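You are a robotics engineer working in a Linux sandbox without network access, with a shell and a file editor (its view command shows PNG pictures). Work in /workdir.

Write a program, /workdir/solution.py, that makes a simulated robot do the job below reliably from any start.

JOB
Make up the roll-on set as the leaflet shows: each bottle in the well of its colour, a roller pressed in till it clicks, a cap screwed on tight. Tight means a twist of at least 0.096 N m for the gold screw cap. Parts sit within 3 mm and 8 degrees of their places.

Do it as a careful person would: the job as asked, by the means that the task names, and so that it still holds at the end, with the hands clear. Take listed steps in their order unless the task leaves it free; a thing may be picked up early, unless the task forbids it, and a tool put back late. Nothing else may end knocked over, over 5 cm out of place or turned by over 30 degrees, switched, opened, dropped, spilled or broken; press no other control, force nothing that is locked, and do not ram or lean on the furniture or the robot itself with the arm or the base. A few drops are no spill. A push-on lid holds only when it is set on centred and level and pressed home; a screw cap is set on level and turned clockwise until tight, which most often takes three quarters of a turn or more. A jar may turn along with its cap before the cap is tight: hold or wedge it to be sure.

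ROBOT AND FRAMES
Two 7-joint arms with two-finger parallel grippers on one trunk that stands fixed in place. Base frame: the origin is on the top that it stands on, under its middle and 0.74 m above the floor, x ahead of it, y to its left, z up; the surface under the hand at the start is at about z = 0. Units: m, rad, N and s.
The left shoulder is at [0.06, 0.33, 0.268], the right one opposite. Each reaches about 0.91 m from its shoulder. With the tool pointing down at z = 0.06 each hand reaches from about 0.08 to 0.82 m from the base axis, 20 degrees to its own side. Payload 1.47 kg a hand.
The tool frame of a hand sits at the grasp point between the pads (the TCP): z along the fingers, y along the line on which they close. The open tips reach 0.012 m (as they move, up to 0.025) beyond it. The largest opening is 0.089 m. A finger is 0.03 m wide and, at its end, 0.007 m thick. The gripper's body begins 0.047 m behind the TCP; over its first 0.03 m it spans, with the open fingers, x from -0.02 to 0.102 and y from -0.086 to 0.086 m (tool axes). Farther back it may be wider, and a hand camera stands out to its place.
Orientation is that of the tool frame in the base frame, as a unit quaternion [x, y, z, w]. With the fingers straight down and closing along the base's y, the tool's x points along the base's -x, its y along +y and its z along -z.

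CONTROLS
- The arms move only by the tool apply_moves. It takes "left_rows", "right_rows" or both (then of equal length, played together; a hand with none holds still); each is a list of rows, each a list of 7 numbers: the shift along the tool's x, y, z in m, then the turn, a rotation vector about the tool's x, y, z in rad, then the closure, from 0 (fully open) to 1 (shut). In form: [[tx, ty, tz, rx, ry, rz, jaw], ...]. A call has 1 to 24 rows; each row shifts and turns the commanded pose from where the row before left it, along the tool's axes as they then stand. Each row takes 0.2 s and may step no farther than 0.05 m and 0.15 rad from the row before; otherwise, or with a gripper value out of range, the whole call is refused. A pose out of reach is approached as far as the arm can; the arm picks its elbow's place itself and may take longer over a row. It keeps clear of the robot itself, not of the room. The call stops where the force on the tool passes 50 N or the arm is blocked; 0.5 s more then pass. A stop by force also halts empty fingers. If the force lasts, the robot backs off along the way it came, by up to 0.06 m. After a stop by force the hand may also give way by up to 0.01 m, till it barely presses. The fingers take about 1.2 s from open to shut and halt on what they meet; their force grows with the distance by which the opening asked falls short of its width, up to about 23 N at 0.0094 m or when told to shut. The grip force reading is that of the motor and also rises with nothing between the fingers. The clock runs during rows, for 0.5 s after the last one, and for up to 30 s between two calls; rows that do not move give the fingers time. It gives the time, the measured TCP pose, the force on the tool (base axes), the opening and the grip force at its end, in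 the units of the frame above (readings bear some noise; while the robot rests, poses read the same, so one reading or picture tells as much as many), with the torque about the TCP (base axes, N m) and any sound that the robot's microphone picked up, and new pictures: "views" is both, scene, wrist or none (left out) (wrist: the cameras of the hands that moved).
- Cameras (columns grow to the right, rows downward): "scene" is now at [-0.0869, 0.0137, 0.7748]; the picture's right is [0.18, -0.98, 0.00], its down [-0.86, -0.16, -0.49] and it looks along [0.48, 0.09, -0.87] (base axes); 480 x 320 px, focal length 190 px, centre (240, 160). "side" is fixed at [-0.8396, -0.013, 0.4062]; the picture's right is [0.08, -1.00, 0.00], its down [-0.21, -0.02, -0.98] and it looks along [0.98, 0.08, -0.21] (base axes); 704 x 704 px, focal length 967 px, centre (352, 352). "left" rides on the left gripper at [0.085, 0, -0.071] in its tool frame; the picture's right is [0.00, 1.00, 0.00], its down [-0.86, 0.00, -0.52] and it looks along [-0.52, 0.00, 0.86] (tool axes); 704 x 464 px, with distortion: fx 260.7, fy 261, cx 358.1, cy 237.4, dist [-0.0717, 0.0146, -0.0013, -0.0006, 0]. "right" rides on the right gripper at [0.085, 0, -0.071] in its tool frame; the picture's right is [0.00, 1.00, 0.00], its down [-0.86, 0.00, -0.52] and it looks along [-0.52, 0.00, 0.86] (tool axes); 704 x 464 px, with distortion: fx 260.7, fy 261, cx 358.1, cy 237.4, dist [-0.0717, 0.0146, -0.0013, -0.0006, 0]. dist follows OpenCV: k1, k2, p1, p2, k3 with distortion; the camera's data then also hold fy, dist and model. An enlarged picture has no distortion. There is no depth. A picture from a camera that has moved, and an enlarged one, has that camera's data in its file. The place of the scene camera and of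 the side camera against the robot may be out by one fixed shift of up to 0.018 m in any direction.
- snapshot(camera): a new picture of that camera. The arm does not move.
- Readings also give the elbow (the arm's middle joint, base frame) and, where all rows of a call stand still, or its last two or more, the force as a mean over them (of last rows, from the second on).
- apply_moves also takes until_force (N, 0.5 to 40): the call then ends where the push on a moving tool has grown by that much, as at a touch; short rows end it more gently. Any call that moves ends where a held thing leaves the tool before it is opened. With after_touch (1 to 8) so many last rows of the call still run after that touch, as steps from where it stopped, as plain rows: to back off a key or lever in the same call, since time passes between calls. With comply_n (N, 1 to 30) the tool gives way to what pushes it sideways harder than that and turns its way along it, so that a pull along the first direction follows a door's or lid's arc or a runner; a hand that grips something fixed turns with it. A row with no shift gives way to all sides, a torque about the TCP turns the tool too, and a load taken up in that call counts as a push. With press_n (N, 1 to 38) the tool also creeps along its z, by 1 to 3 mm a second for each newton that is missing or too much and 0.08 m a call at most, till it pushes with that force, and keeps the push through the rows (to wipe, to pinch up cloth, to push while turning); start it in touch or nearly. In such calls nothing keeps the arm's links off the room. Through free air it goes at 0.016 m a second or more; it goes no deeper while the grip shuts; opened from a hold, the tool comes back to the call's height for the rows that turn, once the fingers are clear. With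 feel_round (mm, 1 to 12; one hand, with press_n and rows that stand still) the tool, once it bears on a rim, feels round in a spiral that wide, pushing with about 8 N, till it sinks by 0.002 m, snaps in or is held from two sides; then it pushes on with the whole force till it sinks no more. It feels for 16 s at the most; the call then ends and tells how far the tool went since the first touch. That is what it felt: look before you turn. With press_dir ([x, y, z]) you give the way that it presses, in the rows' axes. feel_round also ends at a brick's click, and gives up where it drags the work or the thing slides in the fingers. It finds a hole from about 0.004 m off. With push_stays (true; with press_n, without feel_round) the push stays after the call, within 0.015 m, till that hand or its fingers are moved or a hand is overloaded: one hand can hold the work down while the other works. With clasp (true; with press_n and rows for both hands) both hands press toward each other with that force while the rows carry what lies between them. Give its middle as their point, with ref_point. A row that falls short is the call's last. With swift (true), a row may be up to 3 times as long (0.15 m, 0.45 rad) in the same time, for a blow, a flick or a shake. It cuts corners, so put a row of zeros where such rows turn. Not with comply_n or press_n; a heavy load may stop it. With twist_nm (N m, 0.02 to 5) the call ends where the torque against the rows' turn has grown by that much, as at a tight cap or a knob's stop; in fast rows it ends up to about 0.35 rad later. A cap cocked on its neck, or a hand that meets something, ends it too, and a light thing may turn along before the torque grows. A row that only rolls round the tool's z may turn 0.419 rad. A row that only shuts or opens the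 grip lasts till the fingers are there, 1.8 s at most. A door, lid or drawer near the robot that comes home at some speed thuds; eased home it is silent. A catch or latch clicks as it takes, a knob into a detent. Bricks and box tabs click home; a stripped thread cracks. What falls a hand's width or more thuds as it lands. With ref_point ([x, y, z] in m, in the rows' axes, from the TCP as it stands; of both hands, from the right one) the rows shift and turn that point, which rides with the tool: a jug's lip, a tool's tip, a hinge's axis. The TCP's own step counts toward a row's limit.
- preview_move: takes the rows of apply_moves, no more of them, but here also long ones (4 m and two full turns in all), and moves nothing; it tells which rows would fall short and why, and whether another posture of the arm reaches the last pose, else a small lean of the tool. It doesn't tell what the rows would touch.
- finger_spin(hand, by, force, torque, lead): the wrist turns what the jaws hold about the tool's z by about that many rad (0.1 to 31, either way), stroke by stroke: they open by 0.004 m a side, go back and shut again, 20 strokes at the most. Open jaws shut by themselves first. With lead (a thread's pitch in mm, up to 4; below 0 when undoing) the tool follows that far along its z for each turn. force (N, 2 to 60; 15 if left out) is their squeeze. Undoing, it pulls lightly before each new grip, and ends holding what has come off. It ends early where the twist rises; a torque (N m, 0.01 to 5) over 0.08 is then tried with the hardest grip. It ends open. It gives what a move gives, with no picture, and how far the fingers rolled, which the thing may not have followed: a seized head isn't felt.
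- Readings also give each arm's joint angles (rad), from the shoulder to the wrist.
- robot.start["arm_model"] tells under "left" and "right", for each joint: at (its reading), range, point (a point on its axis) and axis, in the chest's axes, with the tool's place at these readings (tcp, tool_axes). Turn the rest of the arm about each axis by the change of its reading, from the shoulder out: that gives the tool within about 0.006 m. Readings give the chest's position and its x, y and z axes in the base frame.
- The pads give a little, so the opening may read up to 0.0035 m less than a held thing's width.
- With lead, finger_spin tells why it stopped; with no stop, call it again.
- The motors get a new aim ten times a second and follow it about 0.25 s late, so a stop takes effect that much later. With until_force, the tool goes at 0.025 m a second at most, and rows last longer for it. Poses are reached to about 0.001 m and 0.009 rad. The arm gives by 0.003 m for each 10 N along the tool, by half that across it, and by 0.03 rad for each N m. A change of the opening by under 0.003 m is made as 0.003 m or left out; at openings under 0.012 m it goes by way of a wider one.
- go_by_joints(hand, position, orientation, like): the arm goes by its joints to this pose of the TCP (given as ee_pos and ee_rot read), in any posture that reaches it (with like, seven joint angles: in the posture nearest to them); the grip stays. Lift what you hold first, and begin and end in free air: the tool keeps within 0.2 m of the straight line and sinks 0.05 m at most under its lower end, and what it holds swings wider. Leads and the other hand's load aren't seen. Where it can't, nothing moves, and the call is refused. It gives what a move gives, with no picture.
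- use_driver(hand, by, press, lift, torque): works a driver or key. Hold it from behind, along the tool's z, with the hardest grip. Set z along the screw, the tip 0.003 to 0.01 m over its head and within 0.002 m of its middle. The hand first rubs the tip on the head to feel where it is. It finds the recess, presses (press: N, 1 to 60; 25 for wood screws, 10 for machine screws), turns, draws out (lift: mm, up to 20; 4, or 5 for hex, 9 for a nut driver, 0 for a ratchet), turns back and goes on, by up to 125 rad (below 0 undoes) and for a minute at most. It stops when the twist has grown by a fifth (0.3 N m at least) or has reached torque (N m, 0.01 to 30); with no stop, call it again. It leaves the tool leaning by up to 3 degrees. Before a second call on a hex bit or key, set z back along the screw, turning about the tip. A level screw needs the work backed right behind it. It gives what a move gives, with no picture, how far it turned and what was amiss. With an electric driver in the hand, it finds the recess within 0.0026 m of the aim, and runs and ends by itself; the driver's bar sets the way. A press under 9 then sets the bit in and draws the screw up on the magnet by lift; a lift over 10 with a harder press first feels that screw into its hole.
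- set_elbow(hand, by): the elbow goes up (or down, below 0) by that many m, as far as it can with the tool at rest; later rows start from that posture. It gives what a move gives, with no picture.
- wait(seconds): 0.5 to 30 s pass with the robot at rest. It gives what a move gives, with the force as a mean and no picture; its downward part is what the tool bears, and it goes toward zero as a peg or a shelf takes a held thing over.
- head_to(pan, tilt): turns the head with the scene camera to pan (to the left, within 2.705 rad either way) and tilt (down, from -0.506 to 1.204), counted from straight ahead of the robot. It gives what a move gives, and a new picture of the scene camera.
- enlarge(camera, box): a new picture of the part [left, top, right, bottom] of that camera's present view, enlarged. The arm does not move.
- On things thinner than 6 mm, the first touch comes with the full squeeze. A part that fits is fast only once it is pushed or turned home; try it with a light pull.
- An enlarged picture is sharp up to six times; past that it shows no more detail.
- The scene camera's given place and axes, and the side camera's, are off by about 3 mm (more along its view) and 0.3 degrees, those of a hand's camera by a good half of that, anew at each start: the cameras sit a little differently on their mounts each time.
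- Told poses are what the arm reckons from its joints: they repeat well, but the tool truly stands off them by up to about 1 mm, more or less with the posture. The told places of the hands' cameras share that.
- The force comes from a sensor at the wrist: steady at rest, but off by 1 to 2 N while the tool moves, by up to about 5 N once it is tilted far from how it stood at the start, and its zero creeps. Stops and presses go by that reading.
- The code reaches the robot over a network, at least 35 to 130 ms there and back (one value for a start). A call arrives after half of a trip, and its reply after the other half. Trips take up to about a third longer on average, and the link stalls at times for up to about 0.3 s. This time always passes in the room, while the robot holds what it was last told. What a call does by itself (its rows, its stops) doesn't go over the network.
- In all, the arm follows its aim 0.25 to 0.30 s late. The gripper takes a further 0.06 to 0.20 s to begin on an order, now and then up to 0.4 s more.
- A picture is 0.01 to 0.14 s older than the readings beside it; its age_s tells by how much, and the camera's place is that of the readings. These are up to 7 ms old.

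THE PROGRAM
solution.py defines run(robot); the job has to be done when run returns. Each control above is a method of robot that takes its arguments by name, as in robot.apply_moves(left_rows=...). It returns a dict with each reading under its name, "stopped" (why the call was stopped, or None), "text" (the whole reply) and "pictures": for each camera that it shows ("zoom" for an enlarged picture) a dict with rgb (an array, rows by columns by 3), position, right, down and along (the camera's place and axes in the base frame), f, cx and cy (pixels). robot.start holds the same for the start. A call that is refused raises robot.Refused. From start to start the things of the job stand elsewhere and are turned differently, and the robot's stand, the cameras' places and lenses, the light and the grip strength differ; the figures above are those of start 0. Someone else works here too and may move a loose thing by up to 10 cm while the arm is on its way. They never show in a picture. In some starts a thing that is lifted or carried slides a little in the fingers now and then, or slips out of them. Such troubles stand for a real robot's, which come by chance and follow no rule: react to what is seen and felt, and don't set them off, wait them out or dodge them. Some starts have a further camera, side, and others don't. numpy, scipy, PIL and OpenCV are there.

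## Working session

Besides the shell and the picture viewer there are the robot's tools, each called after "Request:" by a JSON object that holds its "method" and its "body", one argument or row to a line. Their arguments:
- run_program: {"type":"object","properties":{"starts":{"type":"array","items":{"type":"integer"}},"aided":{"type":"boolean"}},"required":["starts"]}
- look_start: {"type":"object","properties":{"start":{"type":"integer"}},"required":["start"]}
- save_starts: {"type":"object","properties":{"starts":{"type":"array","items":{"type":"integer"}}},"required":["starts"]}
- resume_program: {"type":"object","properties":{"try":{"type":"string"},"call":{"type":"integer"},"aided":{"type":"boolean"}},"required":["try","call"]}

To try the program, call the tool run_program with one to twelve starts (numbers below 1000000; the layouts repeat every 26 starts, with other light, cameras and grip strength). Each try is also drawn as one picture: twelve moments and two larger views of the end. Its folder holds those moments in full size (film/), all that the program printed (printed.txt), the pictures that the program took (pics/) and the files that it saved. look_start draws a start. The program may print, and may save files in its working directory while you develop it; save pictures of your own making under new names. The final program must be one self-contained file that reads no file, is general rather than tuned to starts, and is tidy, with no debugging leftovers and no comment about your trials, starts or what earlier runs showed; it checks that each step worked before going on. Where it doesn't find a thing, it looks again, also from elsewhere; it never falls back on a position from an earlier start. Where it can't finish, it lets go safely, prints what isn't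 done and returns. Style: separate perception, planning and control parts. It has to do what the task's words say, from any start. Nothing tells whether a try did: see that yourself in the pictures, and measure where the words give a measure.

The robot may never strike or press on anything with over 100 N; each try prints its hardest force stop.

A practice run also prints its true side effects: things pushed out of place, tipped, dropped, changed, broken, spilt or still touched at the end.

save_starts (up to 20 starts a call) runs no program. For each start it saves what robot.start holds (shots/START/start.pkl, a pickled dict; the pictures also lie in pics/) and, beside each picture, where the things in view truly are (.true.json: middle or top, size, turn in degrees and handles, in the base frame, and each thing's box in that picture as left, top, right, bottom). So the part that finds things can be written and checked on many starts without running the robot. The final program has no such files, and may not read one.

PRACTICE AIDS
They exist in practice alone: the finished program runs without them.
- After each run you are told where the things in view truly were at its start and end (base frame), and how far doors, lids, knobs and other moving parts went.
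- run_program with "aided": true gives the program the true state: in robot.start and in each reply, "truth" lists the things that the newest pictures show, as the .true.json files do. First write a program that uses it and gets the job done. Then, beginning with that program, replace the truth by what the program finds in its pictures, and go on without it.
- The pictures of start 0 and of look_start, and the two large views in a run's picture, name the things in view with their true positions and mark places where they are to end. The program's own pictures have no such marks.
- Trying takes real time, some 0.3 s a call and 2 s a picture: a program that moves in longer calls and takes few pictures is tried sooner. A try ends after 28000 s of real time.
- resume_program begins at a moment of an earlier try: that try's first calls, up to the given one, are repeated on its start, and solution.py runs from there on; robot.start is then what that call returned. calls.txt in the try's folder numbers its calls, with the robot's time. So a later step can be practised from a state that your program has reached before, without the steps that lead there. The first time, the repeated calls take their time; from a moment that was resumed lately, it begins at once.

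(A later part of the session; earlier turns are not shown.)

```bash
cd /workdir; grep -v "press [0-9]\|checkpoint\|spin\|twist" runs/034_start1/events.txt | cut -c1-200 | awk '$1>="#640" && length($1)==4' | head -60; echo; grep -n "^69[5-9] \|^70[0-3] " runs/034_start1/trace.txt | cut -c1-330
```

```text
#640 t1124 r1944 SETBACK the cap on the blue bottle did not get tight ['attempt', 'screw_cap']
#660 t1147 r1983 surveyed [('gold', [0.167, -0.034, 0.022], 90, 1)]
#660 t1147 r1983 STEP screw_cap purple
#660 t1147 r1987  pick gold cap left shift [ 0.167 -0.034  0.022] tilt 90 flat 1 cost 5.4 open 38 pitch 90 lean 15
#668 t1168 r2018   taken 0.0252
#668 t1168 r2018  lay down gold cap
#672 t1177 r2040   apply_moves: stopped in row 4 (left hand): FORCE 
#689 t1196 r2078 surveyed [('gold', [0.237, -0.218, 0.013], 90, 1)]
#689 t1196 r2088  pick gold cap left shift [ 0.237 -0.218  0.013] tilt 90 flat 1 cost 5.0 open 44 pitch 90 lean 15
#695 t1219 r2112   NOT AS THOUGHT 0.0435
#695 t1219 r2113  pick gold cap right pass [ 0.236 -0.218  0.013] tilt 90 flat 1 cost 2.5 open 38 pitch 90 lean 15
#701 t1232 r2127   go_by_joints: stopped (right hand): the arm was blocked (forearm on something outside); the commanded pose is now the measured one 
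#701 t1232 r2127 SETBACK the right arm was stopped: stopped (right hand): the arm was blocked (forearm on something outside); the commanded pose is now the measured one ['attempt', 'screw_cap', 'fetch
#722 t1251 r2160 surveyed [('gold', [0.236, -0.218, 0.013], 90, 1)]
#722 t1251 r2160 STEP screw_cap red
#722 t1251 r2171  pick gold cap left shift [ 0.236 -0.218  0.013] tilt 90 flat 1 cost 5.0 open 44 pitch 90 lean 15
#729 t1276 r2196   NOT AS THOUGHT 0.0435
#729 t1276 r2196  pick gold cap right pass [ 0.236 -0.217  0.013] tilt 90 flat 1 cost 2.5 open 38 pitch 90 lean 15
#734 t1287 r2207   go_by_joints: stopped (right hand): the arm was blocked (forearm on something outside); the commanded pose is now the measured one 
#734 t1287 r2207 SETBACK the right arm was stopped: stopped (right hand): the arm was blocked (forearm on something outside); the commanded pose is now the measured one ['attempt', 'screw_cap', 'fetch
#757 t1307 r2242 surveyed [('gold', [0.237, -0.218, 0.013], 90, 1)]
#757 t1307 r2242 STEP screw_cap green
#757 t1307 r2253  pick gold cap left shift [ 0.237 -0.218  0.013] tilt 90 flat 1 cost 5.0 open 44 pitch 90 lean 15
#763 t1331 r2273   NOT AS THOUGHT 0.0435
#763 t1331 r2274  pick gold cap right pass [ 0.236 -0.217  0.013] tilt 90 flat 1 cost 2.6 open 38 pitch 90 lean 15
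#768 t1341 r2284   go_by_joints: stopped (right hand): the arm was blocked (forearm on something outside); the commanded pose is now the measured one 
#768 t1341 r2284 SETBACK the right arm was stopped: stopped (right hand): the arm was blocked (forearm on something outside); the commanded pose is now the measured one ['attempt', 'screw_cap', 'fetch
#773 t1347 r2290   apply_moves: stopped in row 3 (right hand): the arm was blocked (forearm on something outside); the commanded pose is now the measured one 
#789 t1361 r2314 surveyed [('gold', [0.237, -0.218, 0.013], 90, 1)]
#789 t1361 r2314 STEP screw_cap blue
#789 t1361 r2326  pick gold cap left shift [ 0.237 -0.218  0.013] tilt 90 flat 1 cost 5.0 open 44 pitch 90 lean 15
#795 t1386 r2346   NOT AS THOUGHT 0.0435
#795 t1386 r2346  pick gold cap right pass [ 0.236 -0.218  0.013] tilt 90 flat 1 cost 2.5 open 38 pitch 90 lean 15
#800 t1397 r2357   go_by_joints: stopped (right hand): the arm was blocked (forearm on something outside); the commanded pose is now the measured one 
#800 t1397 r2357 SETBACK the right arm was stopped: stopped (right hand): the arm was blocked (forearm on something outside); the commanded pose is now the measured one ['attempt', 'screw_cap', 'fetch
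#821 t1417 r2389 surveyed [('gold', [0.237, -0.218, 0.013], 90, 1)]
#821 t1417 r2389 STEP screw_cap purple
#821 t1417 r2399  pick gold cap left shift [ 0.237 -0.218  0.013] tilt 90 flat 1 cost 5.0 open 44 pitch 90 lean 15
#828 t1456 r2444   NOT AS THOUGHT 0.0435
#828 t1456 r2445  pick gold cap right pass [ 0.236 -0.217  0.013] tilt 90 flat 1 cost 2.2 open 38 pitch 90 lean 15
#834 t1468 r2456   NOT AS THOUGHT 0.0375
#834 t1468 r2464  pick gold cap right shift [ 0.236 -0.219  0.013] tilt 90 flat 1 cost 4.5 open 38 pitch 90 lean 0
#841 t1485 r2477   taken 0.0255
#841 t1485 r2477  lay down gold cap
#844 t1491 r2483   apply_moves: stopped in row 13 (right hand): FORCE 
#861 t1508 r2508 surveyed [('gold', [0.241, -0.224, 0.013], 90, 1)]
#861 t1508 r2516  pick gold cap left shift [ 0.241 -0.224  0.013] tilt 90 flat 1 cost 5.0 open 44 pitch 90 lean 15
#867 t1543 r2555   NOT AS THOUGHT 0.0435
#867 t1543 r2555  pick gold cap right pass [ 0.24  -0.223  0.013] tilt 90 flat 1 cost 2.2 open 38 pitch 90 lean 15
#873 t1552 r2566   NOT AS THOUGHT 0.0393
#873 t1552 r2573  pick gold cap right shift [ 0.24  -0.223  0.013] tilt 90 flat 1 cost 4.5 open 38 pitch 90 lean 0
#880 t1569 r2594   taken 0.0255
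#880 t1569 r2594  lay down gold cap
#883 t1574 r2606   apply_moves: stopped in row 13 (right hand): FORCE 
#886 t1578 r2611 SETBACK no gold cap could be taken up ['attempt', 'screw_cap', 'fetch']
#909 t1598 r2653 surveyed [('gold', [0.241, -0.226, 0.013], 90, 1)]
#909 t1598 r2653 STEP screw_cap red
#909 t1598 r2664  pick gold cap left shift [ 0.241 -0.226  0.013] tilt 90 flat 1 cost 5.0 open 44 pitch 90 lean 15
#915 t1623 r2688   NOT AS THOUGHT 0.0435
#915 t1623 r2688  pick gold cap right pass [ 0.241 -0.224  0.013] tilt 90 flat 1 cost 2.3 open 38 pitch 90 lean 15

448:696 1220.5 apply_moves right {'right_rows': [0.0, 0.0, 0.0, 0.0, 0.0, 0.0, 1, 0.57]} -> [0.3162, -0.2846, 0.3302] [0.621, -0.798, -0.283, 2.37, -0.204, 1.548, -2.894] [-0.9, 0.3, -0.1] 0.0375 
449:697 1221.9 go_by_joints left {'position': [0.228, -0.194, 0.228], 'like': [1.112, 0.094, 0.155, 2.014, -0.036, 0.775, 0.061]} -> [0.2281, -0.1938, 0.2281] [1.112, 0.093, 0.155, 2.016, -0.033, 0.773, 0.058] [-0.3, -0.2, -0.6] 0.0435 
450:698 1223.6 go_by_joints left {'position': [0.223, 0.141, 0.232], 'like': [0.667, -0.747, 0.355, 2.63, -0.044, 1.32, 0.692]} -> [0.2237, 0.1417, 0.2322] [0.653, -0.75, 0.365, 2.63, -0.037, 1.319, 0.681] [-0.5, 0.1, 0.0] 0.0435 
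451:699 1225.5 go_by_joints left {'position': [0.31, -0.126, 0.197], 'like': [0.904, 0.056, 0.168, 2.138, -0.019, 0.727, 0.521]} -> [0.3108, -0.1266, 0.1971] [0.834, 0.056, 0.237, 2.138, -0.024, 0.724, 0.524] [-0.4, 0.1, 0.1] 0.0435 
452:700 1228.9 go_by_joints left {'position': [0.356, 0.278, 0.33], 'like': [-0.331, -0.664, 0.354, 2.287, 0.216, 1.489, 2.902]} -> [0.3552, 0.2779, 0.3299] [-0.326, -0.665, 0.349, 2.288, 0.216, 1.489, 2.899] [-0.5, -0.2, 0.2] 0.0435 
453:701 1231.6 go_by_joints right {'position': [0.209, -0.2, 0.11], 'like': [1.589, -0.899, -0.694, 2.952, -0.736, 1.287, -1.982]} -> [0.222, -0.2033, 0.1203] [1.442, -0.831, -0.59, 2.922, -0.642, 1.248, -2.087] [-0.9, 0.3, -0.1] 0.0375 stopped (right hand): the arm was blocked (forearm on something outside); the commanded pose 
454:703 1234.1 apply_moves left {'left_rows': [0.0, 0.0, 0.0, 0.0, 0.0, 0.0, 1, 0.38]} -> [0.3553, 0.2778, 0.3298] [-0.326, -0.663, 0.349, 2.288, 0.216, 1.487, 2.899] [-0.5, 0.1, 0.2] 0.0555 
```

```bash
cd /workdir; grep -v "checkpoint\|spin\|twist" runs/034_start4/events.txt | cut -c1-210 | awk '{n=substr($1,2)+0; if(n<680) print}' | grep -v "press [0-9][0-9]\|press 9\|press 6"
```

```text
#56 t20 r80 surveyed [('red', [0.221, -0.05, 0.042], 0, 1), ('green', [0.177, -0.099, 0.042], 0, 1), ('blue', [0.647, 0.266, 0.014], 90, 1), ('purple', [0.505, 0.158, 0.033], 0, 1), ('pale', [0.269, 0.196, 0.01
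#56 t20 r80 STEP seat_bottle red
#56 t20 r80  pick red bottle left fit [ 0.221 -0.05   0.042] tilt 0 flat 1 cost 0.3 open 40 pitch 0 lean 0
#65 t62 r127   taken 0.0282
#67 t64 r132   held red bottle 1 fit [-0.1  0.2  0. ] -0.6 true (array([-0.4, -0.5,  0.5]), 0, 0)
#68 t64 r133   lined left well-true None dz 1.6
#71 t70 r143    press 4 [-0.8 -0.5  0.7] [ 0.2 -0.3 -0.7] False
#75 t78 r156 STEP seat_bottle green
#75 t78 r156  pick green bottle right fit [ 0.177 -0.099  0.042] tilt 0 flat 1 cost 0.2 open 40 pitch 0 lean 0
#83 t92 r174   taken 0.0282
#86 t99 r186   held green bottle 1 fit [-0.2 -0.1 -0.7] -0.6 true (array([-0.9,  0.1, -0.4]), 0, 0)
#87 t99 r188   lined right well-true None dz 1.4
#90 t105 r198    press 4 [-0.2 -0.4 -1.1] [-0.4 -1.3  4.2] False
#93 t112 r207 STEP seat_bottle blue
#93 t112 r207  pick blue bottle left pass [0.647 0.266 0.014] tilt 90 flat 1 cost 1.4 open 40 pitch 90 lean 0
#100 t121 r220   taken 0.0282
#105 t145 r261   held blue bottle 1 fit [0.2 1.3 0.3] -0.3 true (array([-0. ,  0.2,  0.1]), 45, 45)
#107 t146 r264   held blue bottle 2 fit [-0.4  1.4 -0.2] -0.2 true (array([-0. ,  0.2,  0.1]), 45, 45)
#116 t161 r284   held blue bottle 1 fit [-0.1 -0.2 -0.2] -0.4 true (array([-1.4,  0.6,  0.7]), 1, 0)
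#117 t161 r285   lined right well-true None dz 1.5
#120 t167 r292    press 4 [ 0.1 -0.5 -0.6] [0.8 1.3 2.8] False
#123 t172 r298 STEP seat_bottle purple
#123 t172 r298  pick purple bottle left fit [0.505 0.158 0.033] tilt 0 flat 1 cost 0.3 open 40 pitch 0 lean 0
#131 t189 r316   taken 0.0282
#133 t193 r323   held purple bottle 1 fit [-0.   0.1 -0. ] -0.5 true (array([ 0.3, -0.2, -0.2]), 0, 0)
#134 t193 r325   lined left well-true None dz 1.7
#137 t199 r334    press 4 [-1.3  0.6  1.7] [ 0.2 -0.5 -0.7] False
#141 t207 r348 STEP press_roller red
#141 t207 r348  pick pale roller left pass [0.48  0.262 0.018] tilt 100 flat 1 cost 1.3 open 27 pitch 90 lean 10
#149 t219 r363   taken 0.0109
#153 t225 r373   held pale roller 1 fit [-1.1 -0.2 -0.3] 0.9 true (array([ 0.7, -0.1,  0.2]), 45, 45)
#155 t226 r376   held pale roller 2 fit None None true (array([ 0.7, -0.1,  0.2]), 45, 45)
#155 t226 r376 SETBACK the pale roller is not seen in the left hand ['attempt', 'press_roller', 'fetch', 'pass_on']
#160 t233 r386  lay down pale roller
#163 t238 r393   apply_moves: stopped in row 4 (left hand): FORCE 
#198 t260 r443 surveyed [('pale', [0.23, 0.272, 0.009], 101, 1), ('pale', [0.269, 0.197, 0.012], 0, 1), ('pale', [0.391, 0.047, 0.009], 100, 1), ('pale', [0.093, -0.169, 0.009], 101, 1), ('gold', [0.388, 0.407,
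#198 t260 r443 STEP press_roller green
#198 t260 r443  pick pale roller right fit [0.269 0.197 0.012] tilt 0 flat 1 cost 0.2 open 26 pitch 0 lean 0
#205 t275 r458   taken 0.0173
#207 t276 r462   held pale roller 1 fit [ 0.2 -0.1  0.8] 0.5 true (array([ 0.6, -0.6, -0.1]), 179, 0)
#208 t276 r463   lined right well-true [ 0.2 -0.1] dz 1.0
#211 t282 r472    press 4 [-0.7 -0.6  3.7] [-0.7  0.4  3.3] False
#219 t296 r498 SETBACK the roller did not click into the green bottle ['attempt', 'press_roller']
#223 t302 r510  lay down pale roller
#262 t340 r577 surveyed [('pale', [0.23, 0.271, 0.009], 100, 1), ('pale', [0.315, 0.33, 0.012], 180, 1), ('pale', [0.391, 0.047, 0.009], 100, 1), ('pale', [0.093, -0.169, 0.009], 101, 1), ('gold', [0.388, 0.407
#262 t340 r577 STEP press_roller blue
#262 t340 r578  pick pale roller left pass [0.315 0.33  0.012] tilt 180 flat 1 cost 1.3 open 27 pitch 180 lean 0
#269 t355 r592   taken 0.0112
#275 t374 r627   held pale roller 1 fit None None true (array([ 0.3,  0.2, -0.3]), 90, 90)
#275 t374 r627 SETBACK the pale roller is not seen in the left hand ['attempt', 'press_roller', 'fetch', 'pass_on']
#280 t381 r635  lay down pale roller
#280 t381 r637 SETBACK there is no room to lay the pale roller down ['attempt', 'lay_down']
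#280 t381 r637  lay down pale roller
#280 t381 r639 SETBACK there is no room to lay the pale roller down ['attempt', 'lay_down']
#280 t381 r639  lay down pale roller
#280 t381 r640 SETBACK there is no room to lay the pale roller down ['attempt', 'lay_down']
#317 t405 r698 surveyed [('pale', [0.23, 0.272, 0.009], 100, 1), ('pale', [0.391, 0.047, 0.009], 100, 1), ('pale', [0.093, -0.169, 0.009], 101, 1), ('gold', [0.388, 0.407, 0.013], 90, 1), ('gold', [0.169, 0.141
#317 t405 r698 STEP press_roller purple
#317 t405 r698  pick pale roller left pass [0.23  0.272 0.009] tilt 100 flat 1 cost 2.2 open 27 pitch 90 lean 10
#318 t413 r705   apply_moves:  ['heard: thud']
#319 t416 r708 SETBACK the pale roller left the left hand ['attempt', 'press_roller', 'fetch', 'take_up', 'bring', 'travel', 'go', 'settle']
#357 t441 r759 surveyed [('pale', [0.23, 0.271, 0.009], 100, 1), ('pale', [0.496, 0.22, 0.021], 180, 1), ('pale', [0.391, 0.047, 0.009], 100, 1), ('pale', [0.093, -0.169, 0.009], 101, 1), ('gold', [0.388, 0.406
#357 t441 r759 STEP press_roller red
#357 t441 r759  pick pale roller left pass [0.496 0.22  0.021] tilt 180 flat 1 cost 1.2 open 27 pitch 180 lean 0
#364 t456 r774   taken 0.0112
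#371 t470 r796   held pale roller 1 fit None None true (array([-0.3, -0. , -0.4]), 90, 90)
#371 t470 r796 SETBACK the pale roller is not seen in the left hand ['attempt', 'press_roller', 'fetch', 'pass_on']
#376 t477 r806  lay down pale roller
#376 t477 r808 SETBACK there is no room to lay the pale roller down ['attempt', 'lay_down']
#376 t477 r808  lay down pale roller
#376 t477 r810 SETBACK there is no room to lay the pale roller down ['attempt', 'lay_down']
#376 t477 r810  lay down pale roller
#376 t477 r811 SETBACK there is no room to lay the pale roller down ['attempt', 'lay_down']
#411 t501 r897 surveyed [('pale', [0.23, 0.272, 0.009], 101, 1), ('pale', [0.391, 0.047, 0.009], 100, 1), ('pale', [0.093, -0.169, 0.009], 101, 1), ('gold', [0.388, 0.407, 0.013], 90, 1), ('gold', [0.169, 0.141
#411 t501 r897 STEP press_roller green
#411 t501 r897  pick pale roller right pass [0.391 0.047 0.009] tilt 100 flat 1 cost 2.1 open 22 pitch 90 lean 10
#418 t518 r926   taken 0.0112
#419 t519 r928   apply_moves:  ['heard: thud']
#420 t526 r943   refused go_by_joints it found no way there; nothing moved
#424 t534 r955 SETBACK the pale roller left the left hand ['attempt', 'press_roller', 'fetch', 'pass_on', 'meet', 'travel', 'go', 'settle']
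#429 t540 r965  lay down pale roller
#432 t545 r973   apply_moves: stopped in row 5 (right hand): FORCE 
#466 t571 r1031 surveyed [('pale', [0.23, 0.271, 0.009], 101, 1), ('pale', [0.306, 0.341, 0.009], 100, 1), ('pale', [0.509, 0.234, 0.018], 100, 1), ('pale', [0.093, -0.169, 0.009], 101, 1), ('gold', [0.387, 0.4
#466 t571 r1031 STEP press_roller blue
#466 t571 r1031  pick pale roller left pass [0.509 0.234 0.018] tilt 100 flat 1 cost 1.4 open 27 pitch 90 lean 10
#473 t586 r1050   taken 0.0112
#477 t593 r1061   held pale roller 1 fit [-1.3  0.6 -0.8] 0.8 true (array([ 0.1,  0.7, -0.4]), 45, 45)
#479 t594 r1064   held pale roller 2 fit [-1.4  0.5 -0.6] 1.5 true (array([ 0.1,  0.7, -0.4]), 45, 45)
#489 t610 r1090   held pale roller 1 fit [ 0.1 -0.2  0.4] 0.1 true (array([-0.4, -0.1,  1.6]), 1, 0)
#490 t610 r1091   lined right well-true [ 0.6 -0.5] dz 1.2
#493 t616 r1100    press 4 [0.  0.  0.8] [0.6 0.3 3.1] False
#496 t622 r1108   apply_moves:  ['heard: snap']
#499 t625 r1112 STEP press_roller purple
#499 t625 r1113  pick pale roller left pass [0.306 0.341 0.009] tilt 100 flat 1 cost 2.0 open 27 pitch 90 lean 10
#506 t640 r1131   taken 0.0112
#510 t648 r1145   held pale roller 1 fit [-1.6  0.3 -0.6] 0.9 true (array([-1. ,  0.3,  0.2]), 45, 45)
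#512 t650 r1147   held pale roller 2 fit [-1.4  0.3 -0.5] 1.2 true (array([-0.4, -0.2, -0.5]), 45, 45)
#522 t667 r1173   held pale roller 1 fit [-0.  -0.1 -0.8] 0.0 true (array([-1.4, -0.2,  0.6]), 1, 0)
#523 t667 r1174   lined right well-true [ 0.1 -0.6] dz 2.0
#526 t673 r1183    press 4 [ 0.  -0.7  0.1] [0.1 0.2 3.7] False
#529 t678 r1194   apply_moves:  ['heard: snap']
#532 t682 r1198 STEP press_roller red
#532 t682 r1199  pick pale roller left pass [0.23  0.271 0.009] tilt 101 flat 1 cost 2.8 open 27 pitch 90 lean 11
#541 t700 r1222   taken 0.0112
#548 t718 r1253   held pale roller 1 fit [-1.7  0.3 -0.7] -0.5 true (array([-0.6,  0.3, -0.1]), 44, 45)
#550 t720 r1256   held pale roller 2 fit [-1.8  0.2 -0.9] -0.1 true (array([-0.6,  0.3, -0.1]), 44, 45)
#559 t735 r1282   held pale roller 1 fit [ 0.2 -0.4  1.3] 0.2 true (array([-0.9, -0.1,  2.3]), 0, 0)
#560 t735 r1283   lined right well-true [ 0.2 -1.2] dz 1.3
#563 t741 r1294    press 4 [-0.1 -0.6  0.7] [-0.2  0.1  4.5] False
#566 t746 r1307   apply_moves:  ['heard: snap']
#569 t750 r1313 STEP press_roller green
#569 t750 r1313  pick pale roller right pass [ 0.093 -0.169  0.009] tilt 101 flat 1 cost 2.8 open 27 pitch 90 lean 11
#571 t755 r1321   refused go_by_joints it found no way there; nothing moved
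#572 t756 r1322   refused go_by_joints it found no way there; nothing moved
#573 t758 r1324   refused go_by_joints it found no way there; nothing moved
#573 t758 r1324   refused go_by_joints it found no way there; nothing moved
#574 t758 r1325   refused go_by_joints it found no way there; nothing moved
#575 t759 r1326   refused go_by_joints it found no way there; nothing moved
#575 t759 r1327   refused go_by_joints it found no way there; nothing moved
#576 t760 r1328   refused go_by_joints it found no way there; nothing moved
#576 t760 r1328   refused go_by_joints it found no way there; nothing moved
#579 t768 r1337   refused go_by_joints it found no way there; nothing moved
#580 t770 r1339   refused go_by_joints it found no way there; nothing moved
#581 t771 r1341   refused go_by_joints it found no way there; nothing moved
#582 t772 r1342   refused go_by_joints it found no way there; nothing moved
#583 t773 r1344   refused go_by_joints it found no way there; nothing moved
#584 t774 r1345   refused go_by_joints it found no way there; nothing moved
#584 t774 r1345   refused go_by_joints it found no way there; nothing moved
#585 t775 r1347   refused go_by_joints it found no way there; nothing moved
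#585 t775 r1347   refused go_by_joints it found no way there; nothing moved
#585 t775 r1347 SETBACK there is no clear way for the right arm ['attempt', 'press_roller', 'fetch', 'take_up', 'bring', 'travel']
#612 t800 r1395 surveyed [('pale', [0.093, -0.169, 0.009], 101, 1), ('gold', [0.388, 0.407, 0.013], 90, 1), ('gold', [0.169, 0.141, 0.013], 90, 1), ('gold', [0.574, 0.504, 0.013], 90, 1), ('gold', [0.091, -0.04
#612 t800 r1395 STEP press_roller green
#612 t800 r1396  pick pale roller right pass [ 0.093 -0.169  0.009] tilt 101 flat 1 cost 2.7 open 27 pitch 90 lean 11
#614 t807 r1402   refused go_by_joints it found no way there; nothing moved
#615 t808 r1404   refused go_by_joints it found no way there; nothing moved
#616 t809 r1405   refused go_by_joints it found no way there; nothing moved
#617 t811 r1407   refused go_by_joints it found no way there; nothing moved
#618 t812 r1408   refused go_by_joints it found no way there; nothing moved
#619 t813 r1410   refused go_by_joints it found no way there; nothing moved
#619 t813 r1410   refused go_by_joints it found no way there; nothing moved
#620 t814 r1411   refused go_by_joints it found no way there; nothing moved
#620 t814 r1411   refused go_by_joints it found no way there; nothing moved
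#623 t821 r1418   refused go_by_joints it found no way there; nothing moved
#624 t823 r1420   refused go_by_joints it found no way there; nothing moved
#625 t824 r1421   refused go_by_joints it found no way there; nothing moved
#626 t825 r1422   refused go_by_joints it found no way there; nothing moved
#627 t826 r1423   refused go_by_joints it found no way there; nothing moved
#628 t827 r1424   refused go_by_joints it found no way there; nothing moved
#628 t827 r1425   refused go_by_joints it found no way there; nothing moved
#629 t828 r1426   refused go_by_joints it found no way there; nothing moved
#629 t828 r1426   refused go_by_joints it found no way there; nothing moved
#629 t828 r1426 SETBACK there is no clear way for the right arm ['attempt', 'press_roller', 'fetch', 'take_up', 'bring', 'travel']
#656 t856 r1468 surveyed [('pale', [0.093, -0.169, 0.009], 101, 1), ('gold', [0.388, 0.406, 0.013], 90, 1), ('gold', [0.169, 0.141, 0.013], 90, 1), ('gold', [0.574, 0.504, 0.013], 90, 1), ('gold', [0.092, -0.04
#656 t856 r1468 STEP press_roller green
#656 t856 r1468  pick pale roller right pass [ 0.093 -0.169  0.009] tilt 101 flat 1 cost 2.8 open 27 pitch 90 lean 11
#658 t863 r1473   refused go_by_joints it found no way there; nothing moved
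#659 t864 r1475   refused go_by_joints it found no way there; nothing moved
#660 t866 r1476   refused go_by_joints it found no way there; nothing moved
#661 t867 r1477   refused go_by_joints it found no way there; nothing moved
#662 t868 r1479   refused go_by_joints it found no way there; nothing moved
#663 t869 r1480   refused go_by_joints it found no way there; nothing moved
#663 t869 r1480   refused go_by_joints it found no way there; nothing moved
#664 t870 r1481   refused go_by_joints it found no way there; nothing moved
#664 t870 r1481   refused go_by_joints it found no way there; nothing moved
#667 t877 r1489   refused go_by_joints it found no way there; nothing moved
#668 t879 r1491   refused go_by_joints it found no way there; nothing moved
#669 t880 r1493   refused go_by_joints it found no way there; nothing moved
#670 t881 r1494   refused go_by_joints it found no way there; nothing moved
#671 t882 r1495   refused go_by_joints it found no way there; nothing moved
#672 t883 r1496   refused go_by_joints it found no way there; nothing moved
#672 t883 r1496   refused go_by_joints it found no way there; nothing moved
#673 t884 r1497   refused go_by_joints it found no way there; nothing moved
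#673 t884 r1498   refused go_by_joints it found no way there; nothing moved
#673 t884 r1498 SETBACK there is no clear way for the right arm ['attempt', 'press_roller', 'fetch', 'take_up', 'bring', 'travel']
```

```bash
cd /workdir; grep -v "checkpoint\|spin\|twist\|refused" runs/034_start4/events.txt | cut -c1-230 | awk '{n=substr($1,2)+0; if(n>=813 && n<1600) print}' | grep -v "press [0-9][0-9]\|press 9\|press 6" | awk '/press 4/{c++; if(c>3) next} !/press 4/{c=0} {print}' | sed 's/\[.attempt.*//' | head -90
```

```text
#813 t1236 r2126 SETBACK the cap on the blue bottle did not get tight 
#840 t1263 r2176 surveyed [('pale', [0.093, -0.169, 0.009], 101, 1), ('gold', [0.169, 0.141, 0.013], 90, 1), ('gold', [0.091, -0.044, 0.022], 90, 1)]
#840 t1263 r2176 STEP screw_cap purple
#840 t1263 r2177  pick gold cap left pass [ 0.091 -0.044  0.022] tilt 90 flat 1 cost 1.9 open 38 pitch 105 lean 15
#849 t1285 r2200   apply_moves: stopped in row 5 (left hand): the held thing left the tool; the commanded pose is now the measured one 
#849 t1285 r2200 SETBACK the gold cap left the left hand 
#878 t1308 r2244 surveyed [('pale', [0.093, -0.169, 0.009], 101, 1), ('gold', [0.169, 0.141, 0.013], 90, 1), ('gold', [0.098, -0.052, 0.022], 90, 1)]
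#878 t1308 r2244 STEP screw_cap red
#878 t1308 r2245  pick gold cap left pass [ 0.098 -0.052  0.022] tilt 90 flat 1 cost 1.9 open 38 pitch 105 lean 15
#887 t1331 r2270   taken 0.0253
#893 t1346 r2298   held gold cap 1 fit [ 0.4  0.9 -0. ] 0.3 true (array([-0.3, -0. ,  0.7]), 53, 52)
#895 t1347 r2300   held gold cap 2 fit [-0.   0.8  0. ] 0.3 true (array([-0.3, -0. ,  0.7]), 53, 52)
#906 t1364 r2330   held gold cap 1 fit [-0.   0.  -0.4] 0.1 true (array([-0.3, -0.3,  0.1]), 1, 0)
#907 t1364 r2332   lined right well-true [-0.  -0.2] dz 1.3
#909 t1367 r2335   apply_moves: stopped in row 1 (right hand): FORCE 
#910 t1370 r2342    press 4 [-0.4 -0.3 24.1] [ 0.4 -0.1  5. ] False
#913 t1373 r2346   apply_moves: stopped in row 1 (right hand): FORCE 
#914 t1376 r2352    press 4 [ 1.7 -1.  24.2] [ 0.3 -0.3  4.9] False
#917 t1379 r2357   apply_moves: stopped in row 1 (right hand): FORCE 
#918 t1382 r2364    press 4 [-2.7 -0.5 24.2] [0.5 0.2 3. ] False
#921 t1385 r2369   apply_moves: stopped in row 1 (right hand): FORCE 
#922 t1389 r2378    press 4 [-0.4  1.2 24.2] [ 1.  -0.1  3. ] False
#925 t1391 r2383   apply_moves: stopped in row 1 (right hand): FORCE 
#926 t1395 r2391    press 4 [-0.2 -2.4 24.2] [0.1 0.6 5.2] False
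#929 t1398 r2396   apply_moves: stopped in row 1 (right hand): FORCE 
#930 t1401 r2403    press 4 [ 4.2 -0.2 24.1] [ 0.2 -0.6  5. ] False
#933 t1404 r2408   apply_moves: stopped in row 1 (right hand): FORCE 
#934 t1407 r2416    press 4 [-5.2 -0.2 23.9] [ 0.2 -0.5  5.1] False
#937 t1410 r2421   apply_moves: stopped in row 1 (right hand): FORCE 
#938 t1413 r2429    press 4 [ 2.2  1.5 24.1] [ 0.2 -0.3  5.1] False
#941 t1416 r2434   apply_moves: stopped in row 1 (right hand): FORCE 
#942 t1419 r2441    press 4 [-3.3 -2.4 24. ] [0.4 0.5 4.1] False
#945 t1422 r2445   apply_moves: stopped in row 1 (right hand): FORCE 
#946 t1426 r2450    press 4 [ 2.5 -2.8 23.9] [ 0.5 -0.1  4.9] False
#949 t1428 r2453   apply_moves: stopped in row 1 (right hand): FORCE 
#950 t1432 r2458    press 4 [-2.9  1.4 24.2] [0.5 0.5 3. ] False
#951 t1432 r2459 SETBACK the gold cap did not go into its place 
#955 t1438 r2464  lay down gold cap
#960 t1450 r2480   apply_moves: stopped in row 12 (right hand): FORCE 
#987 t1474 r2521 surveyed [('pale', [0.093, -0.169, 0.009], 101, 1), ('gold', [0.225, 0.241, 0.016], 0, 1), ('gold', [0.169, 0.141, 0.013], 90, 1)]
#987 t1474 r2521 STEP screw_cap blue
#987 t1474 r2523  pick gold cap left fit [0.225 0.241 0.016] tilt 0 flat 1 cost 1.1 open 38 pitch 0 lean 0
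#994 t1491 r2542   taken 0.0256
#997 t1499 r2558   held gold cap 1 fit [-0.1  0.1 -0.3] -0.2 true (array([-0.6, -0.5, -0.1]), 0, 0)
#998 t1499 r2559   lined left well-true [ 0.5 -0.5] dz 1.3
#1000 t1502 r2564   apply_moves: stopped in row 1 (left hand): FORCE 
#1001 t1505 r2573    press 4 [ 1.  -0.5 24.6] [ 0.3 -1.   3.6] False
#1004 t1508 r2579   apply_moves: stopped in row 1 (left hand): FORCE 
#1005 t1511 r2587    press 4 [ 2.6 -0.2 24.3] [ 0.9 -1.4  3.4] False
#1008 t1514 r2594   apply_moves: stopped in row 1 (left hand): FORCE 
#1009 t1518 r2602    press 4 [-1.4  0.5 24.6] [ 0.6 -0.9  3.2] False
#1012 t1520 r2609   apply_moves: stopped in row 1 (left hand): FORCE 
#1013 t1524 r2619    press 4 [ 0.6  1.9 24.2] [-0.3 -1.1  4.6] False
#1016 t1526 r2626   apply_moves: stopped in row 1 (left hand): FORCE 
#1017 t1530 r2635    press 4 [ 0.6 -2.2 24.3] [ 0.4 -0.4  3.2] False
#1020 t1532 r2641   apply_moves: stopped in row 1 (left hand): FORCE 
#1021 t1536 r2649    press 4 [ 5.6 -0.  24. ] [ 0.3 -0.5  3.2] False
#1024 t1539 r2655   apply_moves: stopped in row 1 (left hand): FORCE 
#1025 t1542 r2663    press 4 [-3.6  0.1 24.2] [-0.9 -1.4  5.2] False
#1028 t1545 r2670   apply_moves: stopped in row 1 (left hand): FORCE 
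#1029 t1548 r2678    press 4 [ 3.4  2.5 24.2] [ 0.8 -1.4  3.2] False
#1032 t1551 r2684   apply_moves: stopped in row 1 (left hand): FORCE 
#1033 t1554 r2692    press 4 [-1.8 -2.2 24.3] [ 0.2 -1.   5.2] False
#1036 t1557 r2699   apply_moves: stopped in row 1 (left hand): FORCE 
#1037 t1560 r2708    press 4 [ 3.7 -2.4 24.2] [0.8 0.  5.2] False
#1040 t1563 r2714   apply_moves: stopped in row 1 (left hand): FORCE 
#1041 t1567 r2722    press 4 [-1.8  1.9 24.1] [ 0.1 -0.7  3.2] False
#1042 t1567 r2724 SETBACK the gold cap did not go into its place 
#1046 t1573 r2733  lay down gold cap
#1049 t1580 r2748   apply_moves: stopped in row 13 (left hand): FORCE 
#1077 t1600 r2793 surveyed [('pale', [0.092, -0.169, 0.009], 101, 1), ('gold', [0.241, 0.271, 0.016], 0, 1), ('gold', [0.169, 0.141, 0.013], 90, 1)]
#1077 t1600 r2793 STEP screw_cap purple
#1077 t1600 r2797  pick gold cap left fit [0.241 0.271 0.016] tilt 0 flat 1 cost 1.0 open 38 pitch 0 lean 0
#1084 t1618 r2816   taken 0.0253
#1087 t1627 r2836   held gold cap 1 fit [-0.3 -0.1 -0.9] -0.4 true (array([-1. ,  0.2, -0.2]), 0, 0)
#1088 t1627 r2838   lined left well-true [0.5 0.1] dz 1.6
#1091 t1633 r2848    press 4 [ 0.2 -0.2 -1.5] [-0.1 -0.8  2.9] False
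#1105 t1739 r3041 SETBACK the cap on the purple bottle did not get tight 
#1130 t1762 r3092 surveyed [('pale', [0.093, -0.169, 0.009], 101, 1), ('gold', [0.169, 0.141, 0.013], 90, 1)]
#1130 t1762 r3092 STEP screw_cap red
#1130 t1762 r3093  pick gold cap left pass [0.169 0.141 0.013] tilt 90 flat 1 cost 2.1 open 38 pitch 90 lean 0
#1137 t1777 r3110   taken 0.0256
#1139 t1781 r3118   go_by_joints: stopped (left hand): the held thing left the tool; the commanded pose is now the measured one ['heard: thud']
#1139 t1781 r3118 SETBACK the gold cap left the left hand 
#1169 t1805 r3170 surveyed [('pale', [0.093, -0.169, 0.009], 101, 1), ('gold', [0.282, 0.151, 0.025], 0, 1)]
#1169 t1805 r3170 STEP screw_cap blue
#1169 t1805 r3176  pick gold cap right shift [0.282 0.151 0.025] tilt 0 flat 1 cost 4.6 open 38 pitch 0 lean 0
#1176 t1824 r3199   taken 0.0256
#1176 t1824 r3199  lay down gold cap
#1179 t1831 r3212   apply_moves: stopped in row 12 (right hand): FORCE 
```

```bash
cd /workdir; grep -v "checkpoint\|spin\|twist" runs/034_start2/events.txt | cut -c1-230 | awk '{n=substr($1,2)+0; if(n>=500 && n<660) print}' | grep -v "press [0-9]" | sed 's/\[.attempt.*//' | head -50; grep "^62[0-9] " runs/034_start2/trace.txt | cut -c1-260; grep "^5[67][0-9] " runs/034_start4/trace.txt | cut -c1-260 | tail -12
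```

```text
#501 t928 r1522 SETBACK the cap on the green bottle did not get tight 
#524 t953 r1560 surveyed [('gold', [0.016, -0.156, 0.013], 90, 1), ('gold', [0.284, -0.155, 0.013], 90, 1)]
#524 t953 r1560 STEP screw_cap blue
#524 t953 r1570  pick gold cap right shift [ 0.016 -0.156  0.013] tilt 90 flat 1 cost 4.7 open 38 pitch 75 lean 15
#532 t977 r1594   taken 0.0252
#532 t977 r1594  lay down gold cap
#532 t977 r1599   refused go_by_joints it found no way there; nothing moved
#533 t982 r1606   refused go_by_joints it found no way there; nothing moved
#533 t982 r1606   refused go_by_joints it found no way there; nothing moved
#537 t999 r1641   refused go_by_joints it found no way there; nothing moved
#537 t999 r1642   refused go_by_joints it found no way there; nothing moved
#542 t1008 r1659   apply_moves: stopped in row 12 (right hand): FORCE 
#561 t1031 r1702 surveyed [('gold', [0.181, -0.24, 0.013], 90, 1), ('gold', [0.284, -0.155, 0.013], 90, 1)]
#561 t1031 r1702  pick gold cap right pass [ 0.181 -0.24   0.013] tilt 90 flat 1 cost 2.2 open 38 pitch 90 lean 15
#568 t1043 r1718   taken 0.0252
#570 t1046 r1725   refused go_by_joints it found no way there; nothing moved
#574 t1053 r1739   held gold cap 1 fit [ 1.8  0.7 -0.1] 0.5 true (array([0.8, 0.3, 0. ]), 45, 45)
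#576 t1054 r1743   held gold cap 2 fit [1.7 0.7 0.4] -0.1 true (array([0.8, 0.3, 0. ]), 45, 45)
#584 t1071 r1774   held gold cap 1 fit [-0.3 -0.2 -1.1] -0.1 true (array([-0.3, -0.4, -1.1]), 0, 0)
#585 t1071 r1775   lined left well-true [ 0.5 -0.4] dz 1.2
#602 t1185 r1994 SETBACK the cap on the blue bottle did not get tight 
#623 t1211 r2045 surveyed [('gold', [0.284, -0.155, 0.013], 90, 1)]
#623 t1211 r2045 STEP screw_cap purple
#623 t1211 r2048  pick gold cap left shift [ 0.284 -0.155  0.013] tilt 90 flat 1 cost 5.1 open 44 pitch 90 lean 0
#627 t1242 r2091   refused go_by_joints it found no way there; nothing moved
#628 t1245 r2095   refused go_by_joints it found no way there; nothing moved
#628 t1245 r2095   refused go_by_joints it found no way there; nothing moved
#628 t1245 r2096   refused go_by_joints it found no way there; nothing moved
#628 t1245 r2096   refused go_by_joints it found no way there; nothing moved
#628 t1245 r2096   refused go_by_joints it found no way there; nothing moved
#628 t1245 r2097   refused go_by_joints it found no way there; nothing moved
#628 t1245 r2097   refused go_by_joints it found no way there; nothing moved
#628 t1245 r2097   refused go_by_joints it found no way there; nothing moved
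#628 t1245 r2097 SETBACK there is no clear way for the left arm 
#653 t1271 r2139 surveyed [('gold', [0.284, -0.155, 0.013], 90, 1)]
#653 t1271 r2139 STEP screw_cap red
#653 t1271 r2142  pick gold cap left shift [ 0.284 -0.155  0.013] tilt 90 flat 1 cost 5.1 open 44 pitch 90 lean 0
#657 t1304 r2183   refused go_by_joints it found no way there; nothing moved
#658 t1307 r2186   refused go_by_joints it found no way there; nothing moved
#658 t1307 r2186   refused go_by_joints it found no way there; nothing moved
#658 t1307 r2187   refused go_by_joints it found no way there; nothing moved
#658 t1307 r2187   refused go_by_joints it found no way there; nothing moved
#658 t1307 r2187   refused go_by_joints it found no way there; nothing moved
#658 t1307 r2188   refused go_by_joints it found no way there; nothing moved
#658 t1307 r2188   refused go_by_joints it found no way there; nothing moved
#658 t1307 r2188   refused go_by_joints it found no way there; nothing moved
#658 t1307 r2188 SETBACK there is no clear way for the left arm 
624 1217.7 apply_moves left {'left_rows': [0.0, 0.0, 0.0, 0.0, 0.0, 0.0, 1, 0.5]} -> [0.495, 0.2208, 0.3202] [0.4, -0.106, -0.145, 1.892, -0.014, 1.356, -0.536] [0.0, 0.5, -0.2] 0.0444 
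625 1227.2 go_by_joints left {'position': [0.356, 0.278, 0.33], 'like': [-0.331, -0.664, 0.354, 2.287, 0.216, 1.49, 2.902]} -> [0.3559, 0.2779, 0.3301] [-0.358, -0.668, 0.372, 2.285, 0.227, 1.494, 2.89] [0.1, 0.3, -0.2] 0.0444 
626 1238.2 go_by_joints right {'position': [0.32, -0.18, 0.33], 'like': [1.029, -0.665, -0.354, 2.288, -0.216, 1.49, -2.902]} -> [0.3201, -0.1797, 0.3299] [1.037, -0.667, -0.358, 2.288, -0.222, 1.489, -2.897] [0.1, 1.2, -0.2] 0.0476 
627 1241.5 go_by_joints left {'position': [0.205, 0.022, 0.143], 'like': [1.153, -0.241, -0.043, 2.537, 0.039, 0.943, 2.129]} -> [0.2047, 0.0213, 0.1427] [1.094, -0.241, 0.016, 2.539, 0.051, 0.937, 2.119] [0.0, 0.3, -0.1] 0.0444 
628 1245.2 go_by_joints left {'position': [0.247, -0.067, 0.138], 'like': [1.079, 0.049, 0.049, 2.248, 0.008, 0.891, -0.27]} -> [0.2473, -0.0667, 0.1385] [1.143, 0.051, -0.017, 2.244, 0.014, 0.895, -0.279] [0.1, 0.3, -0.3] 0.0444 
568 748.3 apply_moves right {'right_rows': [0.0, 0.0, 0.0, 0.0, 0.0, 0.0, 1, 0.71]} -> [0.2722, 0.0658, 0.1149] [1.407, 0.098, -0.333, 2.285, 0.052, 0.761, 1.827] [0.5, 0.7, 0.4] 0.0259 
569 749.5 apply_moves right {'right_rows': [-0.0003, -0.0001, -0.06, 0.0, 0.0, 0.0, 3, 0.71]} -> [0.2712, 0.0642, 0.1707] [1.4, -0.007, -0.321, 2.222, -0.003, 0.925, 1.871] [0.2, 0.2, 0.2] 0.0259 
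570 750.7 apply_moves right {'right_rows': [0.0, 0.0, 0.0, 0.0, 0.0, 0.0, 1, 0.7]} -> [0.2712, 0.0645, 0.171] [1.401, -0.007, -0.321, 2.22, -0.003, 0.927, 1.871] [0.4, 0.5, 0.3] 0.0259 
571 755.1 go_by_joints right {'position': [0.358, 0.113, 0.325], 'like': [0.57, -0.157, 0.347, 2.096, -2.854, -0.148, 0.586]} -> [0.358, 0.1132, 0.3244] [0.604, -0.159, 0.283, 2.114, -2.688, -0.143, 0.398] [-0.5, 0.7, 0.0] 0.0259 
572 756.4 go_by_joints right {'position': [0.218, 0.0, 0.179], 'like': [0.296, -0.267, 0.65, 2.4, -2.678, -0.524, 0.168]} -> [0.2178, -0.0, 0.1782] [0.272, -0.281, 0.658, 2.416, -2.637, -0.52, 0.119] [0.2, 0.3, -0.2] 0.0259 
573 757.5 go_by_joints right {'position': [0.152, -0.081, 0.131], 'like': [0.13, -0.328, 0.837, 2.551, -2.652, -0.712, 0.029]} -> [0.1526, -0.0818, 0.1308] [0.124, -0.34, 0.833, 2.56, -2.635, -0.714, 0.009] [0.4, 0.5, 0.5] 0.0259 
574 758.5 go_by_joints right {'position': [0.121, -0.125, 0.117], 'like': [0.056, -0.358, 0.925, 2.623, -2.651, -0.809, -0.026]} -> [0.121, -0.1257, 0.1166] [0.054, -0.365, 0.923, 2.627, -2.644, -0.81, -0.035] [0.4, 0.2, 0.3] 0.0259 
575 759.4 go_by_joints right {'position': [0.106, -0.148, 0.112], 'like': [0.021, -0.37, 0.97, 2.657, -2.656, -0.857, -0.048]} -> [0.1059, -0.1473, 0.112] [0.019, -0.37, 0.976, 2.656, -2.655, -0.857, -0.049] [0.4, 0.6, 0.5] 0.0259 
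576 760.4 go_by_joints right {'position': [0.099, -0.158, 0.111], 'like': [0.004, -0.373, 0.996, 2.671, -2.661, -0.881, -0.055]} -> [0.0988, -0.159, 0.1104] [0.014, -0.363, 0.993, 2.669, -2.672, -0.876, -0.04] [0.6, 0.5, 0.2] 0.0259 
577 763.0 go_by_joints right {'position': [0.389, 0.032, 0.378], 'like': [0.521, -0.514, 0.32, 2.478, -1.444, 0.307, -1.471]} -> [0.3889, 0.0322, 0.3779] [0.513, -0.513, 0.325, 2.477, -1.449, 0.298, -1.468] [-0.7, 0.5, -0.2] 0.0259 
578 765.4 go_by_joints right {'position': [0.32, -0.18, 0.33], 'like': [1.029, -0.664, -0.354, 2.287, -0.216, 1.49, -2.902]} -> [0.3193, -0.18, 0.3303] [1.021, -0.663, -0.349, 2.286, -0.209, 1.491, -2.909] [0.4, 0.8, 0.5] 0.0259 
579 767.8 go_by_joints right {'position': [0.387, 0.032, 0.375], 'like': [0.505, -0.519, 0.334, 2.486, -1.438, 0.293, -1.485]} -> [0.387, 0.0318, 0.3747] [0.503, -0.518, 0.337, 2.485, -1.442, 0.293, -1.478] [-0.5, 0.5, 0.0] 0.0259 
```

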